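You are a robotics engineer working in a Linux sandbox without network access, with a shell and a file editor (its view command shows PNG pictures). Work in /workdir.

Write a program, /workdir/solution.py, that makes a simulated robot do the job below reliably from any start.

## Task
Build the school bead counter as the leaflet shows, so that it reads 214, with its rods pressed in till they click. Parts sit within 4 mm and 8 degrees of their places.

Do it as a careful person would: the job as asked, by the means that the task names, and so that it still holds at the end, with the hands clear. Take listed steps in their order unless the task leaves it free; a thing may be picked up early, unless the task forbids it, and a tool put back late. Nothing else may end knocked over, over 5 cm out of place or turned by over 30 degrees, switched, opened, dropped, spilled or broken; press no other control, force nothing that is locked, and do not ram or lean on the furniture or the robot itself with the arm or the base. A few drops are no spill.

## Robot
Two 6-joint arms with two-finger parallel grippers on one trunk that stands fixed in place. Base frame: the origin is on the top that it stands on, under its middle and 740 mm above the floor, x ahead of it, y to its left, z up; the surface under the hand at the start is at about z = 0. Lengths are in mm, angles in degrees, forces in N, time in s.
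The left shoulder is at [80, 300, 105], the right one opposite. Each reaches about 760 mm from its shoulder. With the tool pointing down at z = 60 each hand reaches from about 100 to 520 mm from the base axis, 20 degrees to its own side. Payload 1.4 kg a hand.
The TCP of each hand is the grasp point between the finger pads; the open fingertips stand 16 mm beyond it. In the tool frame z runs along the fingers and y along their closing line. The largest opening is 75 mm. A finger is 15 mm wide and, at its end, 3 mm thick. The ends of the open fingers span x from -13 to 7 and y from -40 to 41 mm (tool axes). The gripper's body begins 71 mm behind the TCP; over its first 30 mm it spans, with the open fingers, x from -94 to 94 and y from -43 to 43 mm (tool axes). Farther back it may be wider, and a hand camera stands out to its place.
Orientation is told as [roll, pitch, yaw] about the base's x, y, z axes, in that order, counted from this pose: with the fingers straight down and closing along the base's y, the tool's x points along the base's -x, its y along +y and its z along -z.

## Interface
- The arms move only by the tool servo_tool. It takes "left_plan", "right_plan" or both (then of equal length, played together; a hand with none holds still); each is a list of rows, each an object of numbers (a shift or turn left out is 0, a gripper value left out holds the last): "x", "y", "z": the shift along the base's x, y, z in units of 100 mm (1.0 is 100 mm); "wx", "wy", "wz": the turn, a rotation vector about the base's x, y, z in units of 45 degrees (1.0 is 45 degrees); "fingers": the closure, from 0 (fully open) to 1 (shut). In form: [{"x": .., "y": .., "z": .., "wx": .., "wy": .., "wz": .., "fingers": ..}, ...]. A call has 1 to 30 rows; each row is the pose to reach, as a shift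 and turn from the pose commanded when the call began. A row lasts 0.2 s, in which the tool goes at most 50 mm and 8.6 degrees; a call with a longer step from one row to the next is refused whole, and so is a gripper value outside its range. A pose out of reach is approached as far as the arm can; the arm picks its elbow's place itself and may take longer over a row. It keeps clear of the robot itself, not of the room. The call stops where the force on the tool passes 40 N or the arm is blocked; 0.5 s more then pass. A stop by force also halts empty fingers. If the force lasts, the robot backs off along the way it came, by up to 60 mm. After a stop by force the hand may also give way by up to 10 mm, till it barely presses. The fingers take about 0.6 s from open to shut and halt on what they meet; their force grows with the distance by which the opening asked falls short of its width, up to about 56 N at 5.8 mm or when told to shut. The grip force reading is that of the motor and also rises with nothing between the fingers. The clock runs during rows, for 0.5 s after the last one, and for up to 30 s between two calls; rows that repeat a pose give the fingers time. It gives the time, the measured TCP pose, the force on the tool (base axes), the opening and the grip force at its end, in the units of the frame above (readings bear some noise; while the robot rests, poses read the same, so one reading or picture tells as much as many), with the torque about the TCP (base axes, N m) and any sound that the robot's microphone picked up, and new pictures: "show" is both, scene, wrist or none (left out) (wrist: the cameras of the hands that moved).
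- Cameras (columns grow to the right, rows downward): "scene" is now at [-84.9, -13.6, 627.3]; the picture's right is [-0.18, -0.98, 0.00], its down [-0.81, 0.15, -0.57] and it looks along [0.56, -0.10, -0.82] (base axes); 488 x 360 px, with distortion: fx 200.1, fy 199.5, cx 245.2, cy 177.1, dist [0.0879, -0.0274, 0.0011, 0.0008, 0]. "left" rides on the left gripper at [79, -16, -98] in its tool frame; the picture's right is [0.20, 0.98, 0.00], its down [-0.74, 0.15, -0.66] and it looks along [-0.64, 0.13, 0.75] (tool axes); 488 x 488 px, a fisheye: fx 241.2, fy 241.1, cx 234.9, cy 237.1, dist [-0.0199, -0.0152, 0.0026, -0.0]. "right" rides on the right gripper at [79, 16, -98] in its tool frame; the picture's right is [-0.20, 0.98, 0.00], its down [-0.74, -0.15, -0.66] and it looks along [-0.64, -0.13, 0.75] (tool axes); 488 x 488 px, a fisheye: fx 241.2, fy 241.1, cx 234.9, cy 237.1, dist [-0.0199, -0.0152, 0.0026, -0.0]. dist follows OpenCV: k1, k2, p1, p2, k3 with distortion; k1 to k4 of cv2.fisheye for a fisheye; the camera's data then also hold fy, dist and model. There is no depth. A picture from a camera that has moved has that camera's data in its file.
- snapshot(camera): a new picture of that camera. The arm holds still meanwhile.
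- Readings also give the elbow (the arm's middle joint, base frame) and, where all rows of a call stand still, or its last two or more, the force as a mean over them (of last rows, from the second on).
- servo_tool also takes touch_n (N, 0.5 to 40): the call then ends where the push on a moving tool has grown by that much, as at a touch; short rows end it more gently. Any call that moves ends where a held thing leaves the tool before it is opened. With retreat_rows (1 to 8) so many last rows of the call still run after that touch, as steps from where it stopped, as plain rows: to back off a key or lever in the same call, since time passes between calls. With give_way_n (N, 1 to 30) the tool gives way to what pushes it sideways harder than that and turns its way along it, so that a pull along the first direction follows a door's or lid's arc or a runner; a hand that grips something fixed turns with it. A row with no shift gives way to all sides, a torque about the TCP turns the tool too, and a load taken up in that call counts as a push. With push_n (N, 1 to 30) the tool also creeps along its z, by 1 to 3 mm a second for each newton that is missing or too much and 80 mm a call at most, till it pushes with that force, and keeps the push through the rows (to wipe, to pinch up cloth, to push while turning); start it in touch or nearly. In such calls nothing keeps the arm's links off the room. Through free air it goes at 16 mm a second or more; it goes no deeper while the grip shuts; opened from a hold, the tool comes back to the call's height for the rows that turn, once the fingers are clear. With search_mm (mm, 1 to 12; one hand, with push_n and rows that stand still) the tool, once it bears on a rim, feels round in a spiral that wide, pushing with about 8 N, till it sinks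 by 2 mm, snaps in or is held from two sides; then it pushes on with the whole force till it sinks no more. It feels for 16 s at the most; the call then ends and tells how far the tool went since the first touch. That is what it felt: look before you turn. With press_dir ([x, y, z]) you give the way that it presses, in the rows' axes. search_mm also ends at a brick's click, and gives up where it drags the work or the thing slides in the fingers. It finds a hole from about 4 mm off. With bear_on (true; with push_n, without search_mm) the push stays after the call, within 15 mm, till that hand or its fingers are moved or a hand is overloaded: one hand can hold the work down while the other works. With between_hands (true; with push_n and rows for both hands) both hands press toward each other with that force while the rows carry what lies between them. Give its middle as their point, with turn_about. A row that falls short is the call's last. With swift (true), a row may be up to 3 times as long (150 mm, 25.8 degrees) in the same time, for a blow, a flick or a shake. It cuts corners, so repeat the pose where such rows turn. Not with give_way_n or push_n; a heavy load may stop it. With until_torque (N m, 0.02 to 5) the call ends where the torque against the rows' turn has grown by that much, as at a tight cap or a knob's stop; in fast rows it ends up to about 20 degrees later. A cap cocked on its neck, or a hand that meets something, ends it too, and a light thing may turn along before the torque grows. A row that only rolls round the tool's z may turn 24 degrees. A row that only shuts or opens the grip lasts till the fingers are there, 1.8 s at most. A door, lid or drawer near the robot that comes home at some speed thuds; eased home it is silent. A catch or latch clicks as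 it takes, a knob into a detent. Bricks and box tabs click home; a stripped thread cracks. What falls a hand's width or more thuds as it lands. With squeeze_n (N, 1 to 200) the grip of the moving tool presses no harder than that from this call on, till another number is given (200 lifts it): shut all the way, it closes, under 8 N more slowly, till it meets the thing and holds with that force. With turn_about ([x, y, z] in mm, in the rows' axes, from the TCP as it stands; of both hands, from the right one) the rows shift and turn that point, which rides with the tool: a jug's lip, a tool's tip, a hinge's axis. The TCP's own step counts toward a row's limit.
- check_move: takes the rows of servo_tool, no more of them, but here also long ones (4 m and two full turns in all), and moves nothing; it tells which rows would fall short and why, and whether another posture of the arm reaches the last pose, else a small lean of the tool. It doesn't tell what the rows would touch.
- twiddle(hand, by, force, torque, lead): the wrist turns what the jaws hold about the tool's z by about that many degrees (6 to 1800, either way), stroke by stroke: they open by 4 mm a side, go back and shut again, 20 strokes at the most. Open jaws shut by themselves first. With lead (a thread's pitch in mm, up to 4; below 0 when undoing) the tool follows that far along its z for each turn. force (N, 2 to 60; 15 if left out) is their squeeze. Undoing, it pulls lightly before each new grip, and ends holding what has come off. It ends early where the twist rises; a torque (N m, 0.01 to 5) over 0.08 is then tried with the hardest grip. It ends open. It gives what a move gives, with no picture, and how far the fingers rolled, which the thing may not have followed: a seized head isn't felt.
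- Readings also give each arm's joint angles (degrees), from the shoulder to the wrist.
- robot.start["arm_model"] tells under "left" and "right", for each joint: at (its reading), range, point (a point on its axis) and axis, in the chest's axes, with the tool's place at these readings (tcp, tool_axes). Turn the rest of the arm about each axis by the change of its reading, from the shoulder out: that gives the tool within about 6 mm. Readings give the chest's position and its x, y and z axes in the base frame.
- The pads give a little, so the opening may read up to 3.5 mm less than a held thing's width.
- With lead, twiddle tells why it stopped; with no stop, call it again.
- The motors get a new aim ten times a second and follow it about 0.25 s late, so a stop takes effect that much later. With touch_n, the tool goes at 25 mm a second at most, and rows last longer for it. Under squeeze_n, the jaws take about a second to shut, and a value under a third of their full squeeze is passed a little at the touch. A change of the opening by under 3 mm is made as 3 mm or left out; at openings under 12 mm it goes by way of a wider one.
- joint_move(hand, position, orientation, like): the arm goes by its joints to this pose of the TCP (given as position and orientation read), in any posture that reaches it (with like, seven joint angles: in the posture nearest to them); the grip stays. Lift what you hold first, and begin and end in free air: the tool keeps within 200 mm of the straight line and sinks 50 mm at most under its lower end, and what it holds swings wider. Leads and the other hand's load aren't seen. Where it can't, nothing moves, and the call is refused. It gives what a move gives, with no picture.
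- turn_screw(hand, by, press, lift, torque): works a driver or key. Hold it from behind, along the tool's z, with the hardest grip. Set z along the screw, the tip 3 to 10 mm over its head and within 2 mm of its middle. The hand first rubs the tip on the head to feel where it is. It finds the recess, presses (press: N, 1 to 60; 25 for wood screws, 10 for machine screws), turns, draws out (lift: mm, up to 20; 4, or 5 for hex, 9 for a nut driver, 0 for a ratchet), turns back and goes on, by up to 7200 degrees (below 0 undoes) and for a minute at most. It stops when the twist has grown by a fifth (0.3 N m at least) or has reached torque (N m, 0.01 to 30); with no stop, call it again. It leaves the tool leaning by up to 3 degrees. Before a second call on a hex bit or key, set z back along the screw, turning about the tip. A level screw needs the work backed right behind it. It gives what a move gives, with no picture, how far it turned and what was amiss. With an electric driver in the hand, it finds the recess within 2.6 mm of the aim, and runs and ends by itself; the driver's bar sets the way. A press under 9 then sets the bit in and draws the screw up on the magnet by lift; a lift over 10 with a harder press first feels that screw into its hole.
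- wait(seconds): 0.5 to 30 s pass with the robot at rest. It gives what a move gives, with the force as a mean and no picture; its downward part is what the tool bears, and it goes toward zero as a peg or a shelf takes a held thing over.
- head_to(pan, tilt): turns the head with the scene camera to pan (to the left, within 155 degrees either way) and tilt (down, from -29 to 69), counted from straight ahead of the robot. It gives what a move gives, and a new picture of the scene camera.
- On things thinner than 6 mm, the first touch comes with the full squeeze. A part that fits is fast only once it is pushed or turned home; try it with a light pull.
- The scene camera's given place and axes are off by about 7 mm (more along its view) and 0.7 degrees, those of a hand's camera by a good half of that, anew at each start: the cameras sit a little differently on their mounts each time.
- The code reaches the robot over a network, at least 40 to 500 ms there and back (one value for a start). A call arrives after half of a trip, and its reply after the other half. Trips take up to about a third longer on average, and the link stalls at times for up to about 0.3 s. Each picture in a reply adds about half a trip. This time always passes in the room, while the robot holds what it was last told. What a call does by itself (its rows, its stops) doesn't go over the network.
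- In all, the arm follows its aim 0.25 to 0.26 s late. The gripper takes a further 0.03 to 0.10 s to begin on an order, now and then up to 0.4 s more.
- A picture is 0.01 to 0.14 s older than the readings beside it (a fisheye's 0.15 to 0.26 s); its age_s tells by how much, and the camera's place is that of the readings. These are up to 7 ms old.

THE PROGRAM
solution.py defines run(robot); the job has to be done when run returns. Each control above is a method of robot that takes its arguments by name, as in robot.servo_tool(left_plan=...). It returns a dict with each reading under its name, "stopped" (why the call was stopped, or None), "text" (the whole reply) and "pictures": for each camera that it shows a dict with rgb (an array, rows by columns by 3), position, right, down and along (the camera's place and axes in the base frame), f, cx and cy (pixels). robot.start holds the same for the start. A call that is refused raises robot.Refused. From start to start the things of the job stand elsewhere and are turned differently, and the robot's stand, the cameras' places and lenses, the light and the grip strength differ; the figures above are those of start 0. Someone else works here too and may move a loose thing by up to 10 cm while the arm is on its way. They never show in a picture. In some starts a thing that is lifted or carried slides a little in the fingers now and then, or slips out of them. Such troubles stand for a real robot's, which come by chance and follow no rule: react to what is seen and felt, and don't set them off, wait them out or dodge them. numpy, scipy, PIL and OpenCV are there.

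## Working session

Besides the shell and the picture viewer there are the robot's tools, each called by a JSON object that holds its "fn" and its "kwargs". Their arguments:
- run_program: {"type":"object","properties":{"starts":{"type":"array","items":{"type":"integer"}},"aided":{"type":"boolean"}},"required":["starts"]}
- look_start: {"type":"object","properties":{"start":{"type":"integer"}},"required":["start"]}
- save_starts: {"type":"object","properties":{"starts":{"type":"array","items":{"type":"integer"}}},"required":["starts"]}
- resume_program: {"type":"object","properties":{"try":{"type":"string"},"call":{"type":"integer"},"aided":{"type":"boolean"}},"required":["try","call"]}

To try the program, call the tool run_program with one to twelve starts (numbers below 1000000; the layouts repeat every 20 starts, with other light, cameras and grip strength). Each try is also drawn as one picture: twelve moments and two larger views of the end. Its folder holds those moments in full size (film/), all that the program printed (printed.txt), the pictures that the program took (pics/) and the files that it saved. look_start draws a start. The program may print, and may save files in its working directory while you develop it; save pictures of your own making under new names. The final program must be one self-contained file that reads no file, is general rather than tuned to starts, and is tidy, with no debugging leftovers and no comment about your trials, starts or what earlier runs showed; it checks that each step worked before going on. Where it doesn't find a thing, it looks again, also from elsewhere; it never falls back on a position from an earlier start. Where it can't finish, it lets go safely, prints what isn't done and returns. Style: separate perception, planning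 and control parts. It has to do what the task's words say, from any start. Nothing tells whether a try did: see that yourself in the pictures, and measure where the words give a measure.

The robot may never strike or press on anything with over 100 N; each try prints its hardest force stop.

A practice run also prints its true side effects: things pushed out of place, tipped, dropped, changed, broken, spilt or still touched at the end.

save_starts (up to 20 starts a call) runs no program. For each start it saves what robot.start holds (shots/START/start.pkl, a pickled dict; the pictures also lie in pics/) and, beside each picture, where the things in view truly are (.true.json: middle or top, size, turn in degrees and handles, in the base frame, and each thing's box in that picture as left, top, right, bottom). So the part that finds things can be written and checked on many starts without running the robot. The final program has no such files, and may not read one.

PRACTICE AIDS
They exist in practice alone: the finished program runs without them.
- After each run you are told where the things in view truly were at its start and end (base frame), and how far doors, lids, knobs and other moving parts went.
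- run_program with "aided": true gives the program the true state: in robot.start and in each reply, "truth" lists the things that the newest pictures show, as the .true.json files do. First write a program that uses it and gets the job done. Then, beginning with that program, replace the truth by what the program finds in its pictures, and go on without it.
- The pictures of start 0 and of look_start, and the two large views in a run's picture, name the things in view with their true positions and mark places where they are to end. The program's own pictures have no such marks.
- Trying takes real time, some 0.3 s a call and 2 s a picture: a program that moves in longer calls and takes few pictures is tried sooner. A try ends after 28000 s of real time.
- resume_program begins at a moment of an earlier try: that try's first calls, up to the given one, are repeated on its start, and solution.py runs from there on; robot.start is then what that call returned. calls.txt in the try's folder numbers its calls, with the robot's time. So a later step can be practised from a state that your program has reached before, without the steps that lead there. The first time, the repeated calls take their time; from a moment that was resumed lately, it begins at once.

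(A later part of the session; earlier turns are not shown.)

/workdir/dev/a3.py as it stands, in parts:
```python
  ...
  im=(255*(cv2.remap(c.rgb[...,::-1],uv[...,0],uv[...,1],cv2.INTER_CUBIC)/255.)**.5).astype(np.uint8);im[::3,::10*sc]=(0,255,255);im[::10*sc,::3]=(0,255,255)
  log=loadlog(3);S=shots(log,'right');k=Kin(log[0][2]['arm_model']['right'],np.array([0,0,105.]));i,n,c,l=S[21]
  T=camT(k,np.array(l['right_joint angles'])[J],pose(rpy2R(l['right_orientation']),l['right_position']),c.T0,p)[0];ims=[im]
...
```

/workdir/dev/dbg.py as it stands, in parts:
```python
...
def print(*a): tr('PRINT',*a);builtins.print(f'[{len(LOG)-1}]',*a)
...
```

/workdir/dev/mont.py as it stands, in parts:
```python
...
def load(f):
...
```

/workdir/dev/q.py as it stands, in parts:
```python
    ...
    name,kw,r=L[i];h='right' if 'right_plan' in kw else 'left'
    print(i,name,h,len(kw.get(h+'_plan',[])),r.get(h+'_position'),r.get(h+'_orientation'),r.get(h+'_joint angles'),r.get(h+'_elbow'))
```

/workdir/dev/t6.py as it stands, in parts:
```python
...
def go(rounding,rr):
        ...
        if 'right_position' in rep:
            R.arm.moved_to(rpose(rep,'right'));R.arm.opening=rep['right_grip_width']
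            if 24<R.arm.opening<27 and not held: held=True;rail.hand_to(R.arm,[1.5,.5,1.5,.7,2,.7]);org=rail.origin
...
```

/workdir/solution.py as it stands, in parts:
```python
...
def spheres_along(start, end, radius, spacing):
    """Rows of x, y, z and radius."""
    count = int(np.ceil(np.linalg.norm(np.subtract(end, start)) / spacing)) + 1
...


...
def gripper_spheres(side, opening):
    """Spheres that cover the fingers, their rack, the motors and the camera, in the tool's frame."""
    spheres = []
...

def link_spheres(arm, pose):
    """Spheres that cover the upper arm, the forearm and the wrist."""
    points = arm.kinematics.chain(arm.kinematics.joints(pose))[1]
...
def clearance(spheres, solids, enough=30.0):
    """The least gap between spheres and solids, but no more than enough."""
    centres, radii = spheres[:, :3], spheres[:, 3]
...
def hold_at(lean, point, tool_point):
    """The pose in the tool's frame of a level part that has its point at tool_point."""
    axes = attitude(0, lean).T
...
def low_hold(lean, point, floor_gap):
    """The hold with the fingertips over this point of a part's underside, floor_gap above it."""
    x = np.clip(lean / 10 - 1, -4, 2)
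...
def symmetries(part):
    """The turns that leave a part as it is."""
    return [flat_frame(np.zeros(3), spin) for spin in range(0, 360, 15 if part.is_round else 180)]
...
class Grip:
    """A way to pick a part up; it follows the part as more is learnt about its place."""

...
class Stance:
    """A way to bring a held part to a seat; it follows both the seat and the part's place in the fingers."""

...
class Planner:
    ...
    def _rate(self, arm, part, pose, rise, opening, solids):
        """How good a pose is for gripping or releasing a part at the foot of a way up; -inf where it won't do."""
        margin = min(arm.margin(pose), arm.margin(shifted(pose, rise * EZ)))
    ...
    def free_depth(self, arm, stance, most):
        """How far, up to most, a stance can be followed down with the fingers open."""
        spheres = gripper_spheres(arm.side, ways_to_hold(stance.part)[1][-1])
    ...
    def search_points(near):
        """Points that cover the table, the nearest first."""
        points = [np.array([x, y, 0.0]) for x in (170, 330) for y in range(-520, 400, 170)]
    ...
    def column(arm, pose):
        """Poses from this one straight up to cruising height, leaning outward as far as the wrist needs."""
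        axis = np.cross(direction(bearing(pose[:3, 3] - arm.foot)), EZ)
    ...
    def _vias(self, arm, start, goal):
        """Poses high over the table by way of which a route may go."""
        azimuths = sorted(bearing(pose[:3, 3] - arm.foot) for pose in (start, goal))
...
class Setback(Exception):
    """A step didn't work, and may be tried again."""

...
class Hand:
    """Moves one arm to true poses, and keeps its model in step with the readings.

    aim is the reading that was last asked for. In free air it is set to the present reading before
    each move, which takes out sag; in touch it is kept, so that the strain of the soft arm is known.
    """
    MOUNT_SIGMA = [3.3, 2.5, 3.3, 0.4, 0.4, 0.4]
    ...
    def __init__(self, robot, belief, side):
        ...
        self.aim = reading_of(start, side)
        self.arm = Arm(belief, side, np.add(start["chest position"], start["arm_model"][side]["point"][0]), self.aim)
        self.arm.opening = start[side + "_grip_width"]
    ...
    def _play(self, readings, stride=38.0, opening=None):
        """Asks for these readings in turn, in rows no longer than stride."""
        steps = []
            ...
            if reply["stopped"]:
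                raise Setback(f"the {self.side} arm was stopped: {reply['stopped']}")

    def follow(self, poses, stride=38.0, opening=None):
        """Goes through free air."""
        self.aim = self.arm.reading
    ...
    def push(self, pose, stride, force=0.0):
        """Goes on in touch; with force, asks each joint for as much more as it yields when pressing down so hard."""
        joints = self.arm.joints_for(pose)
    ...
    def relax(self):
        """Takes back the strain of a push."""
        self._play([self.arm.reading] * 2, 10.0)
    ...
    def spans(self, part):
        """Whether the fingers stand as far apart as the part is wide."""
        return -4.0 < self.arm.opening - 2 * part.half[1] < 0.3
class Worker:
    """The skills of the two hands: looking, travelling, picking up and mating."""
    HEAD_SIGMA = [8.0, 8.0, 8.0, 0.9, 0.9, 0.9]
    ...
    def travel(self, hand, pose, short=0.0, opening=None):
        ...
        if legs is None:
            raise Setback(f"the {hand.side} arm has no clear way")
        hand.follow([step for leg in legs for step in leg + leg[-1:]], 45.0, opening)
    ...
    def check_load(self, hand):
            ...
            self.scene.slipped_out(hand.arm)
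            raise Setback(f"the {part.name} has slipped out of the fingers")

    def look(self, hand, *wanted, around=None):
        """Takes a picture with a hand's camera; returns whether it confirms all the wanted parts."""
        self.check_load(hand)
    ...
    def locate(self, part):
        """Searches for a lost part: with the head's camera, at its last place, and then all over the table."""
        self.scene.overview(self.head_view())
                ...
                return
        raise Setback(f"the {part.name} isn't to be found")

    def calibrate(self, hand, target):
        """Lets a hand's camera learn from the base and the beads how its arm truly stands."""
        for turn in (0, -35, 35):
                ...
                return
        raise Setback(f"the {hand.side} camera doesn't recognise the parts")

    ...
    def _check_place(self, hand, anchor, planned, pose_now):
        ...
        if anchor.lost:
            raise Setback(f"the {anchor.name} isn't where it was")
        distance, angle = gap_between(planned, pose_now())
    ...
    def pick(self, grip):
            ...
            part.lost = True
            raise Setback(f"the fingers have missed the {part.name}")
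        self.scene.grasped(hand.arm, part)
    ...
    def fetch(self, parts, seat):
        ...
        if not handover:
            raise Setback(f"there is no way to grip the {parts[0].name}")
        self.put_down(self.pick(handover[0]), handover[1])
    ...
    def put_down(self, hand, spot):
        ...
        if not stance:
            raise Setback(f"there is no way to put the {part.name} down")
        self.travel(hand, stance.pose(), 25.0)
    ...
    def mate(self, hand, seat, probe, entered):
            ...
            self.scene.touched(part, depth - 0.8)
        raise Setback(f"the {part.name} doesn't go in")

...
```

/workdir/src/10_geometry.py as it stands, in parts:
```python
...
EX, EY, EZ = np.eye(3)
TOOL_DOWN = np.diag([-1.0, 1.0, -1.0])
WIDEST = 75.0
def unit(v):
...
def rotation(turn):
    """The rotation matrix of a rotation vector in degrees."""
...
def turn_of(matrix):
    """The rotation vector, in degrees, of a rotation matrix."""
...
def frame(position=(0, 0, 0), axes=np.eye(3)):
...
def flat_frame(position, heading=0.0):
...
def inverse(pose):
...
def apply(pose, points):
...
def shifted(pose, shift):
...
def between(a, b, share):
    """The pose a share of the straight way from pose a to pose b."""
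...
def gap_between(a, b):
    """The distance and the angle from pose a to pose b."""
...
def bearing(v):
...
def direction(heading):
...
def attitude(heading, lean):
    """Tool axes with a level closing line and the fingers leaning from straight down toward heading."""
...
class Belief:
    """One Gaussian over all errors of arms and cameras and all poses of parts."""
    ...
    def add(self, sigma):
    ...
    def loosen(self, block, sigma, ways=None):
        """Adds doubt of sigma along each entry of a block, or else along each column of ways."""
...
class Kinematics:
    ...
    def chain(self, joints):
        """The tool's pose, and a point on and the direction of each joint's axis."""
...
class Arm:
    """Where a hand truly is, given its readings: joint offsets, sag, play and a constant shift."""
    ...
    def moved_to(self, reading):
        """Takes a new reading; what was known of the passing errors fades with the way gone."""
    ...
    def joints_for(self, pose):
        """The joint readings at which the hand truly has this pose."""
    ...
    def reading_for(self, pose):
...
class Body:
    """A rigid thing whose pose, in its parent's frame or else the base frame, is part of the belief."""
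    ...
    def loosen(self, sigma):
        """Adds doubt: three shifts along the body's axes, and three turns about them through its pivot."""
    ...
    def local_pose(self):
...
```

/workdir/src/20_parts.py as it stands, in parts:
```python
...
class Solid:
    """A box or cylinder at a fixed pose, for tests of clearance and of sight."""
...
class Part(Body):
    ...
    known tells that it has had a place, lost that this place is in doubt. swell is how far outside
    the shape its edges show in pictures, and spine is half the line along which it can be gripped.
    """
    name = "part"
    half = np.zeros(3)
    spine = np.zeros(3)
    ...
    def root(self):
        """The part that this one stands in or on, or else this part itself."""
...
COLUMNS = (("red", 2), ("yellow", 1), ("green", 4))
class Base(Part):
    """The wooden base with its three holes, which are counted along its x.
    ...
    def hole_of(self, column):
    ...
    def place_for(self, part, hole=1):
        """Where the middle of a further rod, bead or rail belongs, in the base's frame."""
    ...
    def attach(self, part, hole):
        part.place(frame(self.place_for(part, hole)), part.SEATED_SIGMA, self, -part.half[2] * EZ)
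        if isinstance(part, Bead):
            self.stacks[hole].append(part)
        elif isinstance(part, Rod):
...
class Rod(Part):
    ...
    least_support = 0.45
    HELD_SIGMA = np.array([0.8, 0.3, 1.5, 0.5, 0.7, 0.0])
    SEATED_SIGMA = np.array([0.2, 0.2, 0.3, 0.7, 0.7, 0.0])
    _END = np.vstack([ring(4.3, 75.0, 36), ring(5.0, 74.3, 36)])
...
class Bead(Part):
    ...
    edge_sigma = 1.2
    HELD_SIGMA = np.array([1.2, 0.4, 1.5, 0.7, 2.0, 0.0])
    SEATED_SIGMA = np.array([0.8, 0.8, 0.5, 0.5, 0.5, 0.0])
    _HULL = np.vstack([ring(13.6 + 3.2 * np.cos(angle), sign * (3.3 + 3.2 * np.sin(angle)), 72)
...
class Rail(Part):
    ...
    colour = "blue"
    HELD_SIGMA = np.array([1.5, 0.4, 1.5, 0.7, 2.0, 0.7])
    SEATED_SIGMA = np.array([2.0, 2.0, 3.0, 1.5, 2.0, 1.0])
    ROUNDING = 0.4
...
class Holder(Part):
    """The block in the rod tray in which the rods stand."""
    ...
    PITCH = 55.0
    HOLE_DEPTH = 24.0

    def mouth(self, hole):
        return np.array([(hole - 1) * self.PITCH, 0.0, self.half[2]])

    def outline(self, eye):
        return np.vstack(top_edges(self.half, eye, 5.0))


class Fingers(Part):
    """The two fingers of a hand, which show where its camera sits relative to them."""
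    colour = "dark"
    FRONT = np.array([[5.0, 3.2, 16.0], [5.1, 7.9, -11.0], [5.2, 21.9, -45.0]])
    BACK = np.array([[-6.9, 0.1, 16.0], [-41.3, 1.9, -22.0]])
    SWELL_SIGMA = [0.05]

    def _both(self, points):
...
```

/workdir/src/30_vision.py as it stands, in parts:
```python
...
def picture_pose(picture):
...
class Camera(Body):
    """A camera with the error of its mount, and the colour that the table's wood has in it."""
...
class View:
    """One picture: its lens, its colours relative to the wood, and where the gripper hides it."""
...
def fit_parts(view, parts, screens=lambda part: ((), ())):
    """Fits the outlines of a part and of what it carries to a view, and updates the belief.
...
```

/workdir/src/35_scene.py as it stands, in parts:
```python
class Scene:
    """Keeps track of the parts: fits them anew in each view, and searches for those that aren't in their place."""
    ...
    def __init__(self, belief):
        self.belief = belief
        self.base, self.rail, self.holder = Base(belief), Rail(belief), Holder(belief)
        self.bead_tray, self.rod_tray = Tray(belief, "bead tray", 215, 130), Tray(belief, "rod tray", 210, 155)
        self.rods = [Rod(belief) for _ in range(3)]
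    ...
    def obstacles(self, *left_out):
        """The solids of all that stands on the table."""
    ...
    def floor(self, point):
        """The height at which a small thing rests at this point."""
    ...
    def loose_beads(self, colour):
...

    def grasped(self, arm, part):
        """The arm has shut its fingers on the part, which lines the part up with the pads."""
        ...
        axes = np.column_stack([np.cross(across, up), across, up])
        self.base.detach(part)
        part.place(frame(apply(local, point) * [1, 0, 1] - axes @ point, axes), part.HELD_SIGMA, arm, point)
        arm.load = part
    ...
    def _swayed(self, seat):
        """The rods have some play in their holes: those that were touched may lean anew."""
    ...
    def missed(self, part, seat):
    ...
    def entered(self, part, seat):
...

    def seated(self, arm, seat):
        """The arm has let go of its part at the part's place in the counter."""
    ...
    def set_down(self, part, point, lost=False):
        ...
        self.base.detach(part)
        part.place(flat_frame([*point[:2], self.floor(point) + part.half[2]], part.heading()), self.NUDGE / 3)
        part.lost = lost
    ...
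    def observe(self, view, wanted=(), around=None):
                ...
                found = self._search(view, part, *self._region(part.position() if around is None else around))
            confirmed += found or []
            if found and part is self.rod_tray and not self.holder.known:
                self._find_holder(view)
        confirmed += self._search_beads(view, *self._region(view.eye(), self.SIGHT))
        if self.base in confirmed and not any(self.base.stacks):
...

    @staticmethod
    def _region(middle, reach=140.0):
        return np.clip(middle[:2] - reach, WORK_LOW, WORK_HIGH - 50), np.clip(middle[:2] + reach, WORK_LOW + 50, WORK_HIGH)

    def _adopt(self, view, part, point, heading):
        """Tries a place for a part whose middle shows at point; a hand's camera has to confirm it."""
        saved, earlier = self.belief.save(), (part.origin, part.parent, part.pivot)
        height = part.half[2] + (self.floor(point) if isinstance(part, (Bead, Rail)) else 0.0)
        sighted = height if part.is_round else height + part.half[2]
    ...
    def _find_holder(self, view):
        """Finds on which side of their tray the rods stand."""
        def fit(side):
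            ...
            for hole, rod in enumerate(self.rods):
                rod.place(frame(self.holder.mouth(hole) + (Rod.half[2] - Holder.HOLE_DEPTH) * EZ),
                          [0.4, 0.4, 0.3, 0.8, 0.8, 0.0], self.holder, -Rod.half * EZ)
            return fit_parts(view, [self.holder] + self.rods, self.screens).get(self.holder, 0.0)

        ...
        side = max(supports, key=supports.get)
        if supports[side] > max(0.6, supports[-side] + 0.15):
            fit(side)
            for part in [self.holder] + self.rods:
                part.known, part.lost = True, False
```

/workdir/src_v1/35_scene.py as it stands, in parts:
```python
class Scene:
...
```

```bash
cd /workdir; cat > src/40_planning.py <<'EOF'


# ======================================================================================
# Planning
# ======================================================================================

CRUISE = 205.0
LEAST_MARGIN = 2.5


def spheres_along(start, end, radius, spacing):
    """Rows of x, y, z and radius."""
    count = int(np.ceil(np.linalg.norm(np.subtract(end, start)) / spacing)) + 1
    return np.c_[np.linspace(start, end, count), np.full(count, float(radius))]


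def moved_spheres(pose, spheres):
    return np.c_[apply(pose, spheres[:, :3]), spheres[:, 3]]


@functools.lru_cache(maxsize=None)
def gripper_spheres(side, opening):
    """Spheres that cover the fingers, their rack, the motors and the camera, in the tool's frame."""
    spheres = []
    for z, radius in ((14.3, 1.7), (9, 2.2), (3, 2.8), (-4, 3.4), (-13, 4.5), (-25, 7), (-40, 10), (-55, 12.5)):
        back = -7 - 0.92 * (16 - z)
        for y in (opening / 2 + radius, -opening / 2 - radius):
            spheres.append(spheres_along([5 - radius, y, z], [back + radius, y, z], radius, 2 * radius + 2))
    spheres += [spheres_along([-81, y, -69], [-8, y, -69], 13, 20) for y in (-30, -10, 10, 30)]
    spheres.append(spheres_along([-44, 0, -115], [-44, 0, -170], 40, 30))
    spheres.append(spheres_along([10, 0, -120], [70, 0, -120], 15, 15))
    spheres.append([[-95, 0, -172, 44], [86, 18 if side == "right" else -18, -112, 30]])
    return np.vstack(spheres)


def link_spheres(arm, pose):
    """Spheres that cover the upper arm, the forearm and the wrist."""
    points = arm.kinematics.chain(arm.kinematics.joints(pose))[1]
    return np.vstack([spheres_along(points[i], points[i + 1], radius, 35)[1:] for i, radius in ((1, 36), (2, 45), (3, 45))])


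def part_spheres(part):
    """Spheres that about cover a part, in its own frame."""
    return spheres_along(-part.spine, part.spine, part.half[1], 2 * part.half[1])


def clearance(spheres, solids, enough=30.0):
    """The least gap between spheres and solids, but no more than enough."""
    centres, radii = spheres[:, :3], spheres[:, 3]
    low, high = (centres - radii[:, None]).min(0), (centres + radii[:, None]).max(0)
    for solid in solids:
        middle = solid.pose[:3, 3]
        if np.linalg.norm(np.clip(middle, low, high) - middle) < np.linalg.norm(solid.half) + enough:
            enough = min(enough, (solid.distance(centres) - radii).min())
    return enough


def hold_at(lean, point, tool_point):
    """The pose in the tool's frame of a level part that has its point at tool_point."""
    axes = attitude(0, lean).T
    return frame(tool_point - axes @ point, axes)


def low_hold(lean, point, floor_gap):
    """The hold with the fingertips over this point of a part's underside, floor_gap above it."""
    x = np.clip(lean / 10 - 1, -4, 2)
    sink = max((corner - x) * np.sin(np.radians(lean)) for corner in (-7, 5))
    return hold_at(lean, point + (floor_gap + sink) * EZ, np.array([x, 0.0, 16.0]))


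def ways_to_hold(part):
    """The holds that suit a part, each with its merit."""
    if isinstance(part, Rod):
        return [(hold_at(lean, (75 - depth) * EZ, -2 * EX), -0.5 * abs(lean - 12) - 0.2 * (depth - 30))
                for lean in (9, 13, 17, 21, 25) for depth in (30, 42)]
    if isinstance(part, Bead):
        return [(low_hold(lean, -6.5 * EZ, 2.5), -0.2 * abs(lean - 22))
                for lean in (-40, -25, -10, 5, 15, 20, 25, 30, 35, 40)]
    return [(low_hold(lean, np.array([x, 0.0, -9.0]), 5.0), -0.08 * abs(lean - 18) - 0.07 * abs(x))
            for lean in (-35, -28, -20, -12, 0, 12, 20, 28, 35) for x in (0, -25, 25, -50, 50)]


def symmetries(part):
    """The turns that leave a part as it is."""
    return [flat_frame(np.zeros(3), spin) for spin in range(0, 360, 15 if part.is_round else 180)]


class Seat:
    """Where a part is to go: at a pose in a body's frame it just touches, and from there it sinks by depth."""
    tilts = (0,)

    def __init__(self, body, local, depth=0.0, hole=None):
        self.body, self.local, self.depth, self.hole = body, local, depth, hole

    def pose(self, gap=0.0):
        return self.body.pose() @ self.local @ frame(gap * EZ)

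    def gap(self, part):
        return apply(inverse(self.pose()), part.position())[2]

    def rods(self):
        """The rods that a part touches on its way in."""
        return [self.body] if isinstance(self.body, Rod) else []


class RailSeat(Seat):
    """The rail's seat on the tops of the three rods, wherever these lean."""
    tilts = (0, -3, 3, -6, 6)

    def __init__(self, base):
        super().__init__(base, None, Rail.SOCKET_DEPTH, 1)

    def pose(self, gap=0.0):
        tops = np.array([apply(rod.pose(), Rod.half[2] * EZ) for rod in self.rods()])
        return flat_frame(tops.mean(0) + (Rail.half[2] + gap) * EZ, bearing(tops[2] - tops[0]))

    def rods(self):
        return self.body.rods


class Grip:
    """A way to pick a part up; it follows the part as more is learnt about its place."""
    depth = 0.0

    def __init__(self, arm, part, tool, opening, score):
        self.arm, self.part, self.tool, self.opening, self.score = arm, part, tool, opening, score

    def pose(self, gap=0.0):
        return shifted(self.part.pose() @ self.tool, gap * EZ)


class Stance:
    """A way to bring a held part to a seat; it follows both the seat and the part's place in the fingers."""

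    def __init__(self, arm, seat, turn, score):
        self.arm, self.part, self.seat, self.depth, self.turn, self.score = arm, arm.load, seat, seat.depth, turn, score

    def pose(self, gap=0.0):
        return self.seat.pose(gap) @ self.turn @ inverse(self.part.local_pose())

    def end(self):
        """The middle of the part's underside, in the tool's frame."""
        return apply(inverse(self.arm.pose()), self.part.underside())


class Planner:
    """Offers grips, stances, lookouts and routes, and shuns poses like those at which something went wrong."""
    POLE = Solid(frame([5.0, 0.0, 0.0]), [50.0, 50.0, 700.0], True)
    EYE = np.array([79.0, 0.0, -98.0])
    LEAST_GAP = -1.0

    def __init__(self, scene, arms):
        self.scene, self.arms = scene, arms
        self.feet = {arm: Solid(frame(arm.foot), [55.0, 55.0, 150.0], True) for arm in arms}
        self.fixtures = [self.POLE, *self.feet.values()]
        self.generator = np.random.default_rng(1)
        self.shunned = []

    def shun(self, arm, pose):
        self.shunned.append((arm, pose))

    def _dislike(self, arm, pose):
        gaps = [gap_between(pose, other) for owner, other in self.shunned if owner is arm]
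        return sum(8 * max(0.0, 1 - distance / 80 - angle / 40) for distance, angle in gaps)

    def _room(self, arm, pose, opening, solids):
        """How far the gripper keeps from the robot, and the links from the robot and the solids."""
        gripper = moved_spheres(pose, gripper_spheres(arm.side, opening))
        foreign = [solid for solid in self.fixtures if solid is not self.feet[arm]]
        return min(clearance(gripper, self.fixtures), clearance(link_spheres(arm, pose), foreign + solids))

    # ---- Grips and stances

    def _rate(self, arm, part, pose, rise, opening, solids):
        """How good a pose is for gripping or releasing a part at the foot of a way up; -inf where it won't do."""
        margin = arm.margin(pose)
        if margin >= LEAST_MARGIN:
            margin = min(margin, arm.margin(shifted(pose, rise * EZ)))
        if margin < LEAST_MARGIN:
            return -np.inf
        spheres = moved_spheres(pose, gripper_spheres(arm.side, opening))
        closing = [moved_spheres(pose, gripper_spheres(arm.side, width)) for width in np.arange(2 * part.half[1], opening, 6)]
        swept = np.vstack([spheres + [0, 0, height, 0] for height in (0, 4, 10, 20, 35, 55, 80, 110)] + closing)
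        gap = clearance(swept[swept[:, 2] < CRUISE], solids, 10.0)
        room = self._room(arm, pose, opening, solids) if gap >= self.LEAST_GAP else 0.0
        if room < 8:
            return -np.inf
        twist = np.abs(arm.kinematics.joints(pose)[4:]).sum()
        return min(margin, 9) + gap + 3 * min(gap - 3, 0) + room / 4 - twist / 18 - self._dislike(arm, pose)

    def _turns(self, arm, part, hold, seat):
        """Yields the score and the turn of each way to bring a part, so held, to a seat."""
        solids, deepest, underside = self.scene.obstacles(part), seat.pose(-seat.depth), -part.half[2] * EZ
        for spin, tilt in itertools.product(symmetries(part), seat.tilts):
            turn = frame(underside, rotation(EX * tilt)) @ frame(-underside) @ spin
            score = self._rate(arm, part, deepest @ turn @ inverse(hold), seat.depth + 7, part.OPENINGS[-1], solids)
            if score > -np.inf:
                yield score - abs(tilt), turn

    def stances(self, arm, seat):
        """The ways to bring what an arm holds to the seat."""
        return [Stance(arm, seat, turn, score) for score, turn in self._turns(arm, arm.load, arm.load.local_pose(), seat)]

    def grips(self, part, seats, at=None):
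        """Yields the grips on a part (as it lies, or at another pose) that can bring it to one of the seats."""
        at, solids = part.pose() if at is None else at, self.scene.obstacles(part)
        rise = 38.0 if isinstance(part, Rod) else 20.0
        for arm, (hold, merit) in itertools.product(self.arms, ways_to_hold(part)):
            onward = [score for seat in seats for score, _ in self._turns(arm, part, hold, seat)]
            for turn in symmetries(part) if onward else []:
                tool = turn @ inverse(hold)
                score, opening = max((self._rate(arm, part, at @ tool, rise, opening, solids) + 0.6 * opening, opening)
                                     for opening in part.OPENINGS)
                if score > -np.inf:
                    yield Grip(arm, part, tool, opening, score + merit + max(onward) + 3.0 * (arm is self.arms[0]))

    def free_depth(self, stance, most):
        """How far, up to most, a stance can be followed down with the fingers open."""
        spheres = gripper_spheres(stance.arm.side, stance.part.OPENINGS[-1])
        depth, solids = stance.depth, self.scene.obstacles()
        while depth + 5 <= most:
            pose = stance.pose(-depth - 5)
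            if clearance(np.vstack([moved_spheres(pose, spheres), link_spheres(stance.arm, pose)]), solids) < 6:
                break
            depth += 5
        return depth

    # ---- Places to put a part down

    def resting_places(self, part):
        """Seats where a part can wait: free holes of the holder for a rod, else roomy spots on the table or in a tray."""
        scene = self.scene
        if isinstance(part, Rod):
            return [Seat(scene.holder, frame(scene.holder.mouth(hole) + Rod.half[2] * EZ), Holder.HOLE_DEPTH, hole)
                    for hole in range(3) if scene.holder.rods[hole] is None]
        solids, places = scene.obstacles(part) + self.fixtures, []
        for x, y, heading in itertools.product(range(120, 341, 20), range(-400, 301, 20), range(0, 1 if part.is_round else 180, 30)):
            pose = flat_frame([x, y, scene.floor([x, y, 0]) + part.half[2]], heading)
            room = clearance(moved_spheres(pose, part_spheres(part)), solids)
            if room > 10:
                places.append((np.hypot(x - 250, y / 2) - 4 * room, pose))
        seats = []
        for _, pose in sorted(places, key=lambda place: place[0]):
            if all(np.dot(gap_between(pose, seat.local), [1, 1]) > 55 for seat in seats):
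                seats.append(Seat(scene.table, pose))
        return seats

    def relay_places(self, part, seat):
        """A few resting places at which a part can be gripped anew so that it reaches the seat."""
        handy = (place for place in self.resting_places(part)[:15] if any(self.grips(part, [seat], place.pose(-place.depth))))
        return list(itertools.islice(handy, 4))

    # ---- Places to look from and to rest

    def lookouts(self, arm, target, facing=None):
        """Yields the score and the pose of views of a target, or of its side that faces a given way."""
        azimuth, solids = bearing(target - arm.foot), self.scene.obstacles()
        for turn, lean, back in itertools.product(range(-60, 61, 15), (20, 27, 34), (-40, 0, 50, 100, 160, 220)):
            position = target - back * direction(azimuth + turn)
            pose = frame([*position[:2], CRUISE + 10], attitude(azimuth + turn, lean))
            if arm.margin(pose) > 5 and self._room(arm, pose, WIDEST, solids) > 25:
                sight = apply(pose, self.EYE) - target
                score = -abs(back - 50) / 30 if facing is None else 7000 * (sight @ facing) / (sight @ sight)
                yield score - abs(turn) / 25 - lean / 10 - self._dislike(arm, pose), pose

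    @staticmethod
    def home(arm):
        azimuth = 40 * np.sign(arm.foot[1])
        return frame(arm.foot + 280 * direction(azimuth) + 230 * EZ, attitude(azimuth, 25))

    @staticmethod
    def search_points(near):
        """Points that cover the table, the nearest first."""
        points = [np.array([x, y, 0.0]) for x in (170, 330) for y in range(-520, 400, 170)]
        return sorted(points, key=lambda point: np.linalg.norm(point - near))

    # ---- Routes

    @staticmethod
    def column(arm, pose):
        """Poses from this one straight up to cruising height, leaning outward as far as the wrist needs."""
        axis = np.cross(direction(bearing(pose[:3, 3] - arm.foot)), EZ)
        poses, climb = [pose], CRUISE - pose[2, 3]
        for height in np.linspace(0, climb, int(np.ceil(climb / 18)) + 1)[1:] if climb > 0 else []:
            options = [frame(pose[:3, 3] + height * EZ, rotation(axis * lean) @ poses[-1][:3, :3]) for lean in range(8)]
            margins = [min(arm.margin(option), LEAST_MARGIN) for option in options]
            if max(margins) < min(1.0, arm.margin(pose)):
                break
            poses.append(options[int(np.argmax(margins))])
        return poses

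    @staticmethod
    def leg(arm, start, goal, steps=None):
        """Poses from start to goal along a line that is straight in the joints."""
        a, b = arm.kinematics.joints(start), arm.kinematics.joints(goal)
        steps = steps or int(np.ceil(np.abs(b - a).max() / 4)) + 1
        return [arm.kinematics.chain(joints)[0] for joints in np.linspace(a, b, steps + 1)]

    def trial_route(self, arm, pose, leeway):
        """Readings along a rough way to a pose and round it, both as the arm reads it and as it truly lies."""
        down = self.column(arm, pose)[::-1]
        route = self.leg(arm, self.column(arm, arm.pose())[-1], down[0], 8) + down[2:-1:2] + [pose]
        readings = [arm.reading_for(step) for step in route]
        return readings + [shifted(middle, leeway * way) for middle in (readings[-1], pose) for way in (EX, EY, -EX, -EY)]

    def _spheres(self, arm, pose):
        """Spheres round the gripper and its load, with the tool at this pose."""
        spheres = moved_spheres(pose, gripper_spheres(arm.side, round(arm.opening)))
        if arm.load:
            spheres = np.vstack([spheres, moved_spheres(pose @ arm.load.local_pose(), part_spheres(arm.load))])
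        return spheres

    def _vias(self, arm, start, goal):
        """Poses high over the table by way of which a route may go."""
        azimuths = sorted(bearing(pose[:3, 3] - arm.foot) for pose in (start, goal))
        farthest, vias = max(start[0, 3], goal[0, 3], 330.0) + 25, []
        for _ in range(150):
            azimuth, radius, z, lean = self.generator.uniform([azimuths[0] - 20, 150, CRUISE, 18],
                                                              [azimuths[1] + 20, 440, CRUISE + 45, 34])
            pose = frame(arm.foot + radius * direction(azimuth) + z * EZ, attitude(azimuth, lean))
            if pose[0, 3] < farthest and arm.margin(pose) > 5:
                vias.append(pose)
        return vias[:30]

    def cruise(self, arm, start, goal):
        """Legs of poses that lead from one high pose to another, or None."""
        other = next(other for other in self.arms if other is not arm)
        others = np.vstack([self._spheres(other, other.pose()), link_spheres(other, other.pose())])
        solids = self.scene.obstacles() + [self.POLE, self.feet[other]]
        nodes = [start, goal] + self._vias(arm, start, goal)
        joints = [arm.kinematics.joints(pose) for pose in nodes]

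        def room(poses):
            hand = np.vstack([self._spheres(arm, pose) for pose in poses])
            spheres = np.vstack([hand] + [link_spheres(arm, pose) for pose in poses])
            large = spheres[spheres[:, 3] > 12]
            apart = np.linalg.norm(large[:, None, :3] - others[:, :3], axis=2) - large[:, 3:] - others[:, 3]
            return min(clearance(spheres, solids), clearance(hand, [self.feet[arm]]), apart.min() - 15,
                       min(pose[2, 3] for pose in poses) - CRUISE + 32)

        def length(path):
            return sum(np.linalg.norm(joints[b] - joints[a]) + 15 for a, b in zip(path, path[1:]))

        leg_room = functools.lru_cache(maxsize=None)(lambda a, b: room(self.leg(arm, nodes[a], nodes[b])))
        paths = [(0, *vias, 1) for count in range(3) for vias in itertools.permutations(range(2, len(nodes)), count)]
        paths.sort(key=length)
        most = min(room([start]), room([goal]))
        for wanted in (min(22.0, most - 3), min(12.0, most - 8), min(4.0, most - 12)):
            for path in paths:
                if all(leg_room(a, b) > wanted for a, b in zip(path, path[1:])):
                    return [self.leg(arm, nodes[a], nodes[b])[1:] for a, b in zip(path, path[1:])]
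        return None
EOF
cat > src/50_control.py <<'EOF'


# ======================================================================================
# Control
# ======================================================================================

class Setback(Exception):
    """A step didn't work, and may be tried again."""


def reading_of(reply, side):
    roll, pitch, yaw = reply[side + "_orientation"]
    return frame(reply[side + "_position"], rotation(EZ * yaw) @ rotation(EY * pitch) @ rotation(EX * roll) @ TOOL_DOWN)


def rows_between(start, poses):
    """The rows of a plan that leads from start through the poses."""
    rows, last = [], np.zeros(3)
    for pose in poses:
        turn = turn_of(pose[:3, :3] @ start[:3, :3].T)
        last = min(turn, turn - 360 * unit(turn), key=lambda option: np.linalg.norm(option - last))
        change = np.r_[(pose[:3, 3] - start[:3, 3]) / 100, last / 45]
        rows.append(dict(zip(("x", "y", "z", "wx", "wy", "wz"), change.tolist())))
    return rows


class Hand:
    """Moves one arm to true poses, and keeps its model in step with the readings.

    aim is the reading that was last asked for. In free air it is set to the present reading before
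    each move, which takes out sag; in touch it is kept, so that the strain of the soft arm is known.
    """
    MOUNT_SIGMA = [3.3, 2.5, 3.3, 0.4, 0.4, 0.4]
    STIFFNESS = np.array([1.5, 1.5, 1.45, 0.4, 0.4, 0.4])
    MOST_ROWS = 22
    MOST_LAG = 24.0
    MOST_STRAIN = 16.0

    def __init__(self, robot, belief, side):
        start = robot.start
        self.robot, self.side = robot, side
        self.aim = reading_of(start, side)
        self.arm = Arm(belief, side, np.add(start["chest position"], start["arm_model"][side]["point"][0]), self.aim)
        self.arm.opening = start[side + "_grip_width"]
        self.mount = inverse(self.aim) @ picture_pose(start["pictures"][side])
        self.camera = Camera(belief, self.mount, self.MOUNT_SIGMA, self.arm)
        self.fingers = Fingers(belief, self.arm)
        fit_parts(View(start["pictures"][side], self.camera, self.fingers), [self.fingers])
        self.sounds = ""

    def view(self):
        picture = self.robot.snapshot(camera=self.side)["pictures"][self.side]
        self.arm.moved_to(picture_pose(picture) @ inverse(self.mount))
        return View(picture, self.camera, self.fingers)

    def clears_robot(self, readings):
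        """Whether the arm could go through these readings without meeting the robot itself."""
        reply = self.robot.check_move(**{self.side + "_plan": rows_between(self.arm.reading, readings)})
        return "would meet" not in reply["text"]

    def _play(self, readings, stride=38.0, opening=None):
        """Asks for these readings in turn, in rows no longer than stride."""
        steps = []
        for a, b in zip([self.aim] + readings, readings):
            distance, angle = gap_between(a, b)
            count = int(max(1, np.ceil(distance / stride), np.ceil(angle / 7.5)))
            steps += [between(a, b, (i + 1) / count) for i in range(count)]
        grip = {} if opening is None else {"fingers": 1 - opening / WIDEST}
        for first in range(0, len(steps), self.MOST_ROWS):
            batch = steps[first:first + self.MOST_ROWS]
            reply = self.robot.servo_tool(**{self.side + "_plan": [{**row, **grip} for row in rows_between(self.aim, batch)]})
            self.arm.moved_to(reading_of(reply, self.side))
            self.arm.opening = reply[self.side + "_grip_width"]
            self.sounds += reply.get("heard") or ""
            self.aim = self.arm.reading if reply["stopped"] or "out of reach" in reply["text"] else batch[-1]
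            if reply["stopped"]:
                raise Setback(f"the {self.side} arm was stopped: {reply['stopped']}")
            if "leant on" in reply["text"] and stride < 30:
                raise Setback("an arm has touched something")

    def follow(self, poses, stride=38.0, opening=None):
        """Goes through free air."""
        self.aim = self.arm.reading
        self._play([self.arm.reading_for(pose) for pose in poses], stride, opening)
        if gap_between(poses[-1], self.arm.pose())[0] > self.MOST_LAG:
            raise Setback(f"the {self.side} arm is held up")

    def settle(self, pose, tolerance, point=(0, 0, 0)):
        """Goes through free air till a point of the tool's frame is within tolerance of its place; returns the miss."""
        strain = np.zeros(3)
        for tries_left in range(7, -1, -1):
            now = self.arm.pose()
            miss, angle = apply(pose, point) - apply(now, point), gap_between(now, pose)[1]
            distance = np.linalg.norm(miss * [1, 1, 0.6])
            if (distance < tolerance and angle < 1.0) or not tries_left:
                break
            goal = pose if angle > 0.6 else shifted(now, miss)
            self.follow([goal], 12.0)
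            strain += self.aim[:3, 3] - self.arm.reading[:3, 3]
            if np.linalg.norm(strain) > self.MOST_STRAIN:
                self.aim = shifted(self.arm.reading, strain)
                raise Setback(f"the {self.side} hand is held up")
        self.aim = self.arm.reading
        return distance

    def push(self, pose, stride, force=0.0):
        """Goes on in touch; with force, asks each joint for as much more as it yields when pressing down so hard."""
        joints = self.arm.joints_for(pose)
        tool, points, axes = self.arm.kinematics.chain(joints)
        torques = np.sum(axes * np.cross(tool[:3, 3] - points, -force * EZ), 1) / 1000
        self._play([self.arm.kinematics.chain(joints + torques / self.STIFFNESS)[0]] * 2, stride)

    def relax(self):
        """Takes back the strain of a push."""
        self._play([self.arm.reading] * 2, 10.0)

    def set_fingers(self, opening):
        self._play([self.aim], opening=opening)

    def spans(self, part):
        """Whether the fingers stand as far apart as the part is wide."""
        return -4.0 < self.arm.opening - 2 * part.half[1] < 0.3


class Worker:
    """The skills of the two hands: looking, travelling, picking up and mating."""
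    HEAD_SIGMA = [8.0, 8.0, 8.0, 0.9, 0.9, 0.9]
    NUDGES = [(0, 0), (0, 0), (2, 0), (-2, 0), (0, 2), (0, -2), (4, 0), (-4, 0)]
    MOST_CHECKS = 50

    def __init__(self, robot):
        self.robot, belief = robot, Belief()
        self.hands = [Hand(robot, belief, side) for side in ("right", "left")]
        self.head = Camera(belief, picture_pose(robot.start["pictures"]["scene"]), self.HEAD_SIGMA)
        self.scene = Scene(belief)
        self.planner = Planner(self.scene, [hand.arm for hand in self.hands])
        self.busy, self.goal = self.hands[0], None

    # ---- Travelling

    def engage(self, arm):
        """Returns the hand of this arm, once the other one has made way."""
        if arm is not self.busy.arm:
            self.park(self.busy)
            self.busy = next(hand for hand in self.hands if hand.arm is arm)
        return self.busy

    def rise(self, hand):
        column = self.planner.column(hand.arm, hand.arm.pose())
        if column[-1][2, 3] > column[0][2, 3] + 6:
            hand.follow(column[1:])

    def travel(self, hand, pose, short=0.0, opening=None):
        """Goes up, across at cruising height, and down to short above a pose."""
        self.engage(hand.arm)
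        self.rise(hand)
        self.goal, column = pose, self.planner.column(hand.arm, pose)
        legs = self.planner.cruise(hand.arm, hand.arm.pose(), column[-1])
        if legs is None:
            raise Setback(f"the {hand.side} arm has no clear way")
        hand.follow([step for leg in legs for step in leg + leg[-1:]], 45.0, opening)
        descent = [step for step in column[-2::-1] if step[2, 3] >= pose[2, 3] + short]
        if descent:
            hand.follow(descent)

    def park(self, hand):
        self.busy = hand
        if gap_between(hand.arm.pose(), self.planner.home(hand.arm))[0] > 30:
            self.travel(hand, self.planner.home(hand.arm))

    def first_in_reach(self, options):
        """The best of these grips or stances that keeps clear of the robot itself, with leeway if possible, or None."""
        options = sorted(options, key=lambda option: -option.score)[:self.MOST_CHECKS]
        for leeway, option in itertools.product((10.0, 3.0), options):
            hand = self.engage(option.arm)
            if hand.clears_robot(self.planner.trial_route(option.arm, option.pose(-option.depth), leeway)):
                return option
        return None

    def recover(self):
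        """After a setback, takes the strain off the working hand and draws it up."""
        hand = self.busy
        if self.goal is not None:
            self.planner.shun(hand.arm, self.goal)
        self.goal = None
        hand.relax()
        self._has_lost_load(hand)
        self.rise(hand)

    # ---- Looking

    def head_view(self):
        return View(self.robot.snapshot(camera="scene")["pictures"]["scene"], self.head)

    def _has_lost_load(self, hand):
        part = hand.arm.load
        if part is None or hand.spans(part):
            return False
        self.scene.set_down(part, part.position(), lost=True)
        return True

    def check_load(self, hand):
        part = hand.arm.load
        if self._has_lost_load(hand):
            raise Setback(f"the {part.name} has slipped out of the fingers")

    def look(self, hand, *wanted, around=None):
        """Takes a picture with a hand's camera; returns whether it confirms all the wanted parts."""
        self.check_load(hand)
        confirmed = self.scene.observe(hand.view(), wanted, around)
        return all(part in confirmed for part in wanted)

    def go_to_lookout(self, hands, target, facing=None):
        """Brings the one of these hands that has the best view over a target; returns it, or None."""
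        options = [(score + 3 * (hand is self.busy), hand, pose)
                   for hand in hands for score, pose in self.planner.lookouts(hand.arm, target, facing)]
        if not options:
            return None
        _, hand, pose = max(options, key=lambda option: option[0])
        self.travel(hand, pose)
        self.planner.shun(hand.arm, pose)
        return hand

    def inspect(self, part, target, facing=None):
        """Looks for a part around a target, from a lookout that hasn't been used yet if possible."""
        hand = self.go_to_lookout(self.hands, target, facing)
        return hand is not None and self.look(hand, part, around=target)

    def locate(self, part):
        """Searches for a lost part: with the head's camera, at its last place, and then all over the table."""
        self.scene.overview(self.head_view())
        near = part.position() if part.known else self.busy.arm.pose()[:3, 3]
        return any(self.inspect(part, target) for target in [near] * part.known + self.planner.search_points(near))

    def need(self, part):
        if part.lost and not self.locate(part):
            raise Setback(f"the {part.name} isn't to be found")

    def confirm(self, part):
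        """Whether a part shows where it has just been left, from here or else from other sides."""
        return self.look(self.busy, part) or any(self.inspect(part, part.position()) for _ in range(3))

    def calibrate(self, hand, target):
        """Lets a hand's camera learn from the base and the beads how its arm truly stands."""
        for _ in range(3):
            view = self.go_to_lookout([hand], target) and hand.view()
            if view and self.scene.calibrate(view):
                self.scene.observe(view)
                return
        raise Setback(f"the {hand.side} camera doesn't recognise the parts")

    def _still_holds(self, hand, anchor, option, planned):
        """Looks at the part that a grip or stance refers to; returns whether that is still about as planned."""
        self.look(hand, anchor)
        if anchor.lost:
            raise Setback(f"the {anchor.name} isn't where it was")
        distance, angle = gap_between(planned, option.pose())
        return distance < 15 and angle < 5

    # ---- Picking up and putting down

    def _choose_grip(self, parts, seat):
        """A grip on one of the parts that brings it to the seat, or else to a place where it can be gripped anew."""
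        if all(part.root().lost for part in parts):
            self.need(parts[0].root())
        parts = sorted((part for part in parts if not part.root().lost),
                       key=lambda part: (part.lost, np.linalg.norm(part.position() - seat.pose()[:3, 3])))
        for direct, part in itertools.product((True, False), parts):
            grip = self.first_in_reach(self.planner.grips(part, [seat] if direct else self.planner.relay_places(part, seat)))
            if grip:
                return grip
        raise Setback(f"there is no way to grip the {parts[0].name}")

    def pick(self, grip):
        hand, part, planned = self.engage(grip.arm), grip.part, grip.pose()
        self.travel(hand, planned, 60.0 if isinstance(part, Rod) else 45.0, grip.opening)
        for gap, tolerance in ((18.0, 2.0), (0.0, 1.0)):
            if not self._still_holds(hand, part.root(), grip, planned):
                raise Setback(f"the {part.name} lies otherwise than planned")
            miss = hand.settle(grip.pose(gap), tolerance)
        if miss > 3.0:
            raise Setback(f"the hand doesn't get to the {part.name}")
        hand.set_fingers(0.0)
        if not hand.spans(part):
            hand.set_fingers(grip.opening)
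            part.lost = True
            raise Setback(f"the fingers have missed the {part.name}")
        self.scene.grasped(hand.arm, part)
        return hand

    def let_go(self, hand, seat):
        """Opens the fingers on a part that is at its seat, and draws the hand up."""
        hand.relax()
        hand.set_fingers(hand.arm.load.OPENINGS[-1])
        self.scene.released(hand.arm, seat)
        self.rise(hand)

    def put_down(self, hand, places):
        """Leaves the held part at the first of these resting places that it can be brought to."""
        part = hand.arm.load
        stance = next(filter(None, (self.first_in_reach(self.planner.stances(hand.arm, place)) for place in places)), None)
        if stance is None:
            raise Setback(f"there is no way to put the {part.name} down")
        self.travel(hand, stance.pose(), 35.0)
        if stance.depth:
            self.mate(hand, stance)
        else:
            self.look(hand)
            hand.settle(stance.pose(3.0), 1.5)
        hand.push(stance.pose(-stance.depth - 2.0), 3.0)
        self.let_go(hand, stance.seat)
        self.look(hand, part)

    def bring(self, parts, seat):
        """Brings one of the parts high over the seat, with a change of grip on the way if need be; returns the stance."""
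        for _ in range(5):
            hand = next((hand for hand in self.hands if hand.arm.load in parts), None) or self.pick(self._choose_grip(parts, seat))
            stance = self.first_in_reach(self.planner.stances(hand.arm, seat))
            if stance is None:
                self.put_down(hand, self.planner.relay_places(hand.arm.load, seat))
                continue
            planned = stance.pose()
            self.travel(hand, planned, CRUISE)
            if self._still_holds(hand, self.scene.base, stance, planned):
                return stance
        raise Setback(f"there is no way to bring the {parts[0].name} to its place")

    # ---- Mating

    def _line_up(self, hand, stance, planned):
        """Comes down in steps till a picture shows the part just over its seat."""
        for gap in (18.0, 5.0, 5.0, 5.0):
            hand.settle(stance.pose(gap), 2.0 if gap > 5 else 1.5, stance.end())
            if not self._still_holds(hand, stance.seat.body.root(), stance, planned):
                raise Setback(f"the {stance.part.name} or its seat has shifted")
            if gap_between(hand.arm.pose(), stance.pose(5.0))[0] < 3.5:
                break

    def mate(self, hand, stance):
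        """Starts the held part into its seat, and feels that it goes in."""
        part, seat, planned = stance.part, stance.seat, stance.pose()
        for nudge in self.NUDGES:
            self._line_up(hand, stance, planned)
            nudge = rotation(EZ * bearing(-stance.pose()[:3, 0])) @ [*nudge, 0.0]
            hand.settle(shifted(stance.pose(3.0), nudge), 0.6, stance.end())
            hand.push(shifted(stance.pose(-part.PROBE), nudge), 4.0)
            self.check_load(hand)
            if -seat.gap(part) > part.ENTERED:
                self.scene.entered(part, seat)
                return
            self.scene.missed(part, seat)
            hand.push(shifted(stance.pose(8.0), nudge), 6.0)
        raise Setback(f"the {part.name} doesn't go in")
EOF
cat > src/60_task.py <<'EOF'


class Assembly:
    """The steps of the leaflet."""
    ATTEMPTS = 8

    def __init__(self, robot):
        self.robot, self.worker = robot, Worker(robot)
        self.scene, self.base = self.worker.scene, self.worker.scene.base

    def survey(self):
        """Finds the base and the beads, and calibrates both arms on them."""
        worker, scene = self.worker, self.scene
        right, left = worker.hands
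        scene.first_overview(View(self.robot.start["pictures"]["scene"], worker.head))
        if self.base.lost or sum(not bead.lost for bead in scene.beads) < 3:
            worker.park(left)
            worker.park(right)
            scene.first_overview(worker.head_view())
        beads = [bead.position() for bead in scene.beads if not bead.lost]
        if self.base.lost or not beads:
            raise Setback("the base and the beads aren't to be seen")
        worker.rise(right)
        worker.busy = left
        worker.calibrate(left, np.mean(beads, 0))
        worker.calibrate(right, self.base.position())
        scene.anchor(right.arm)

    def read_labels(self):
        """Looks at the base's long sides till it is clear which rod counts the hundreds."""
        base = self.base
        for side in (1, -1, 1, -1):
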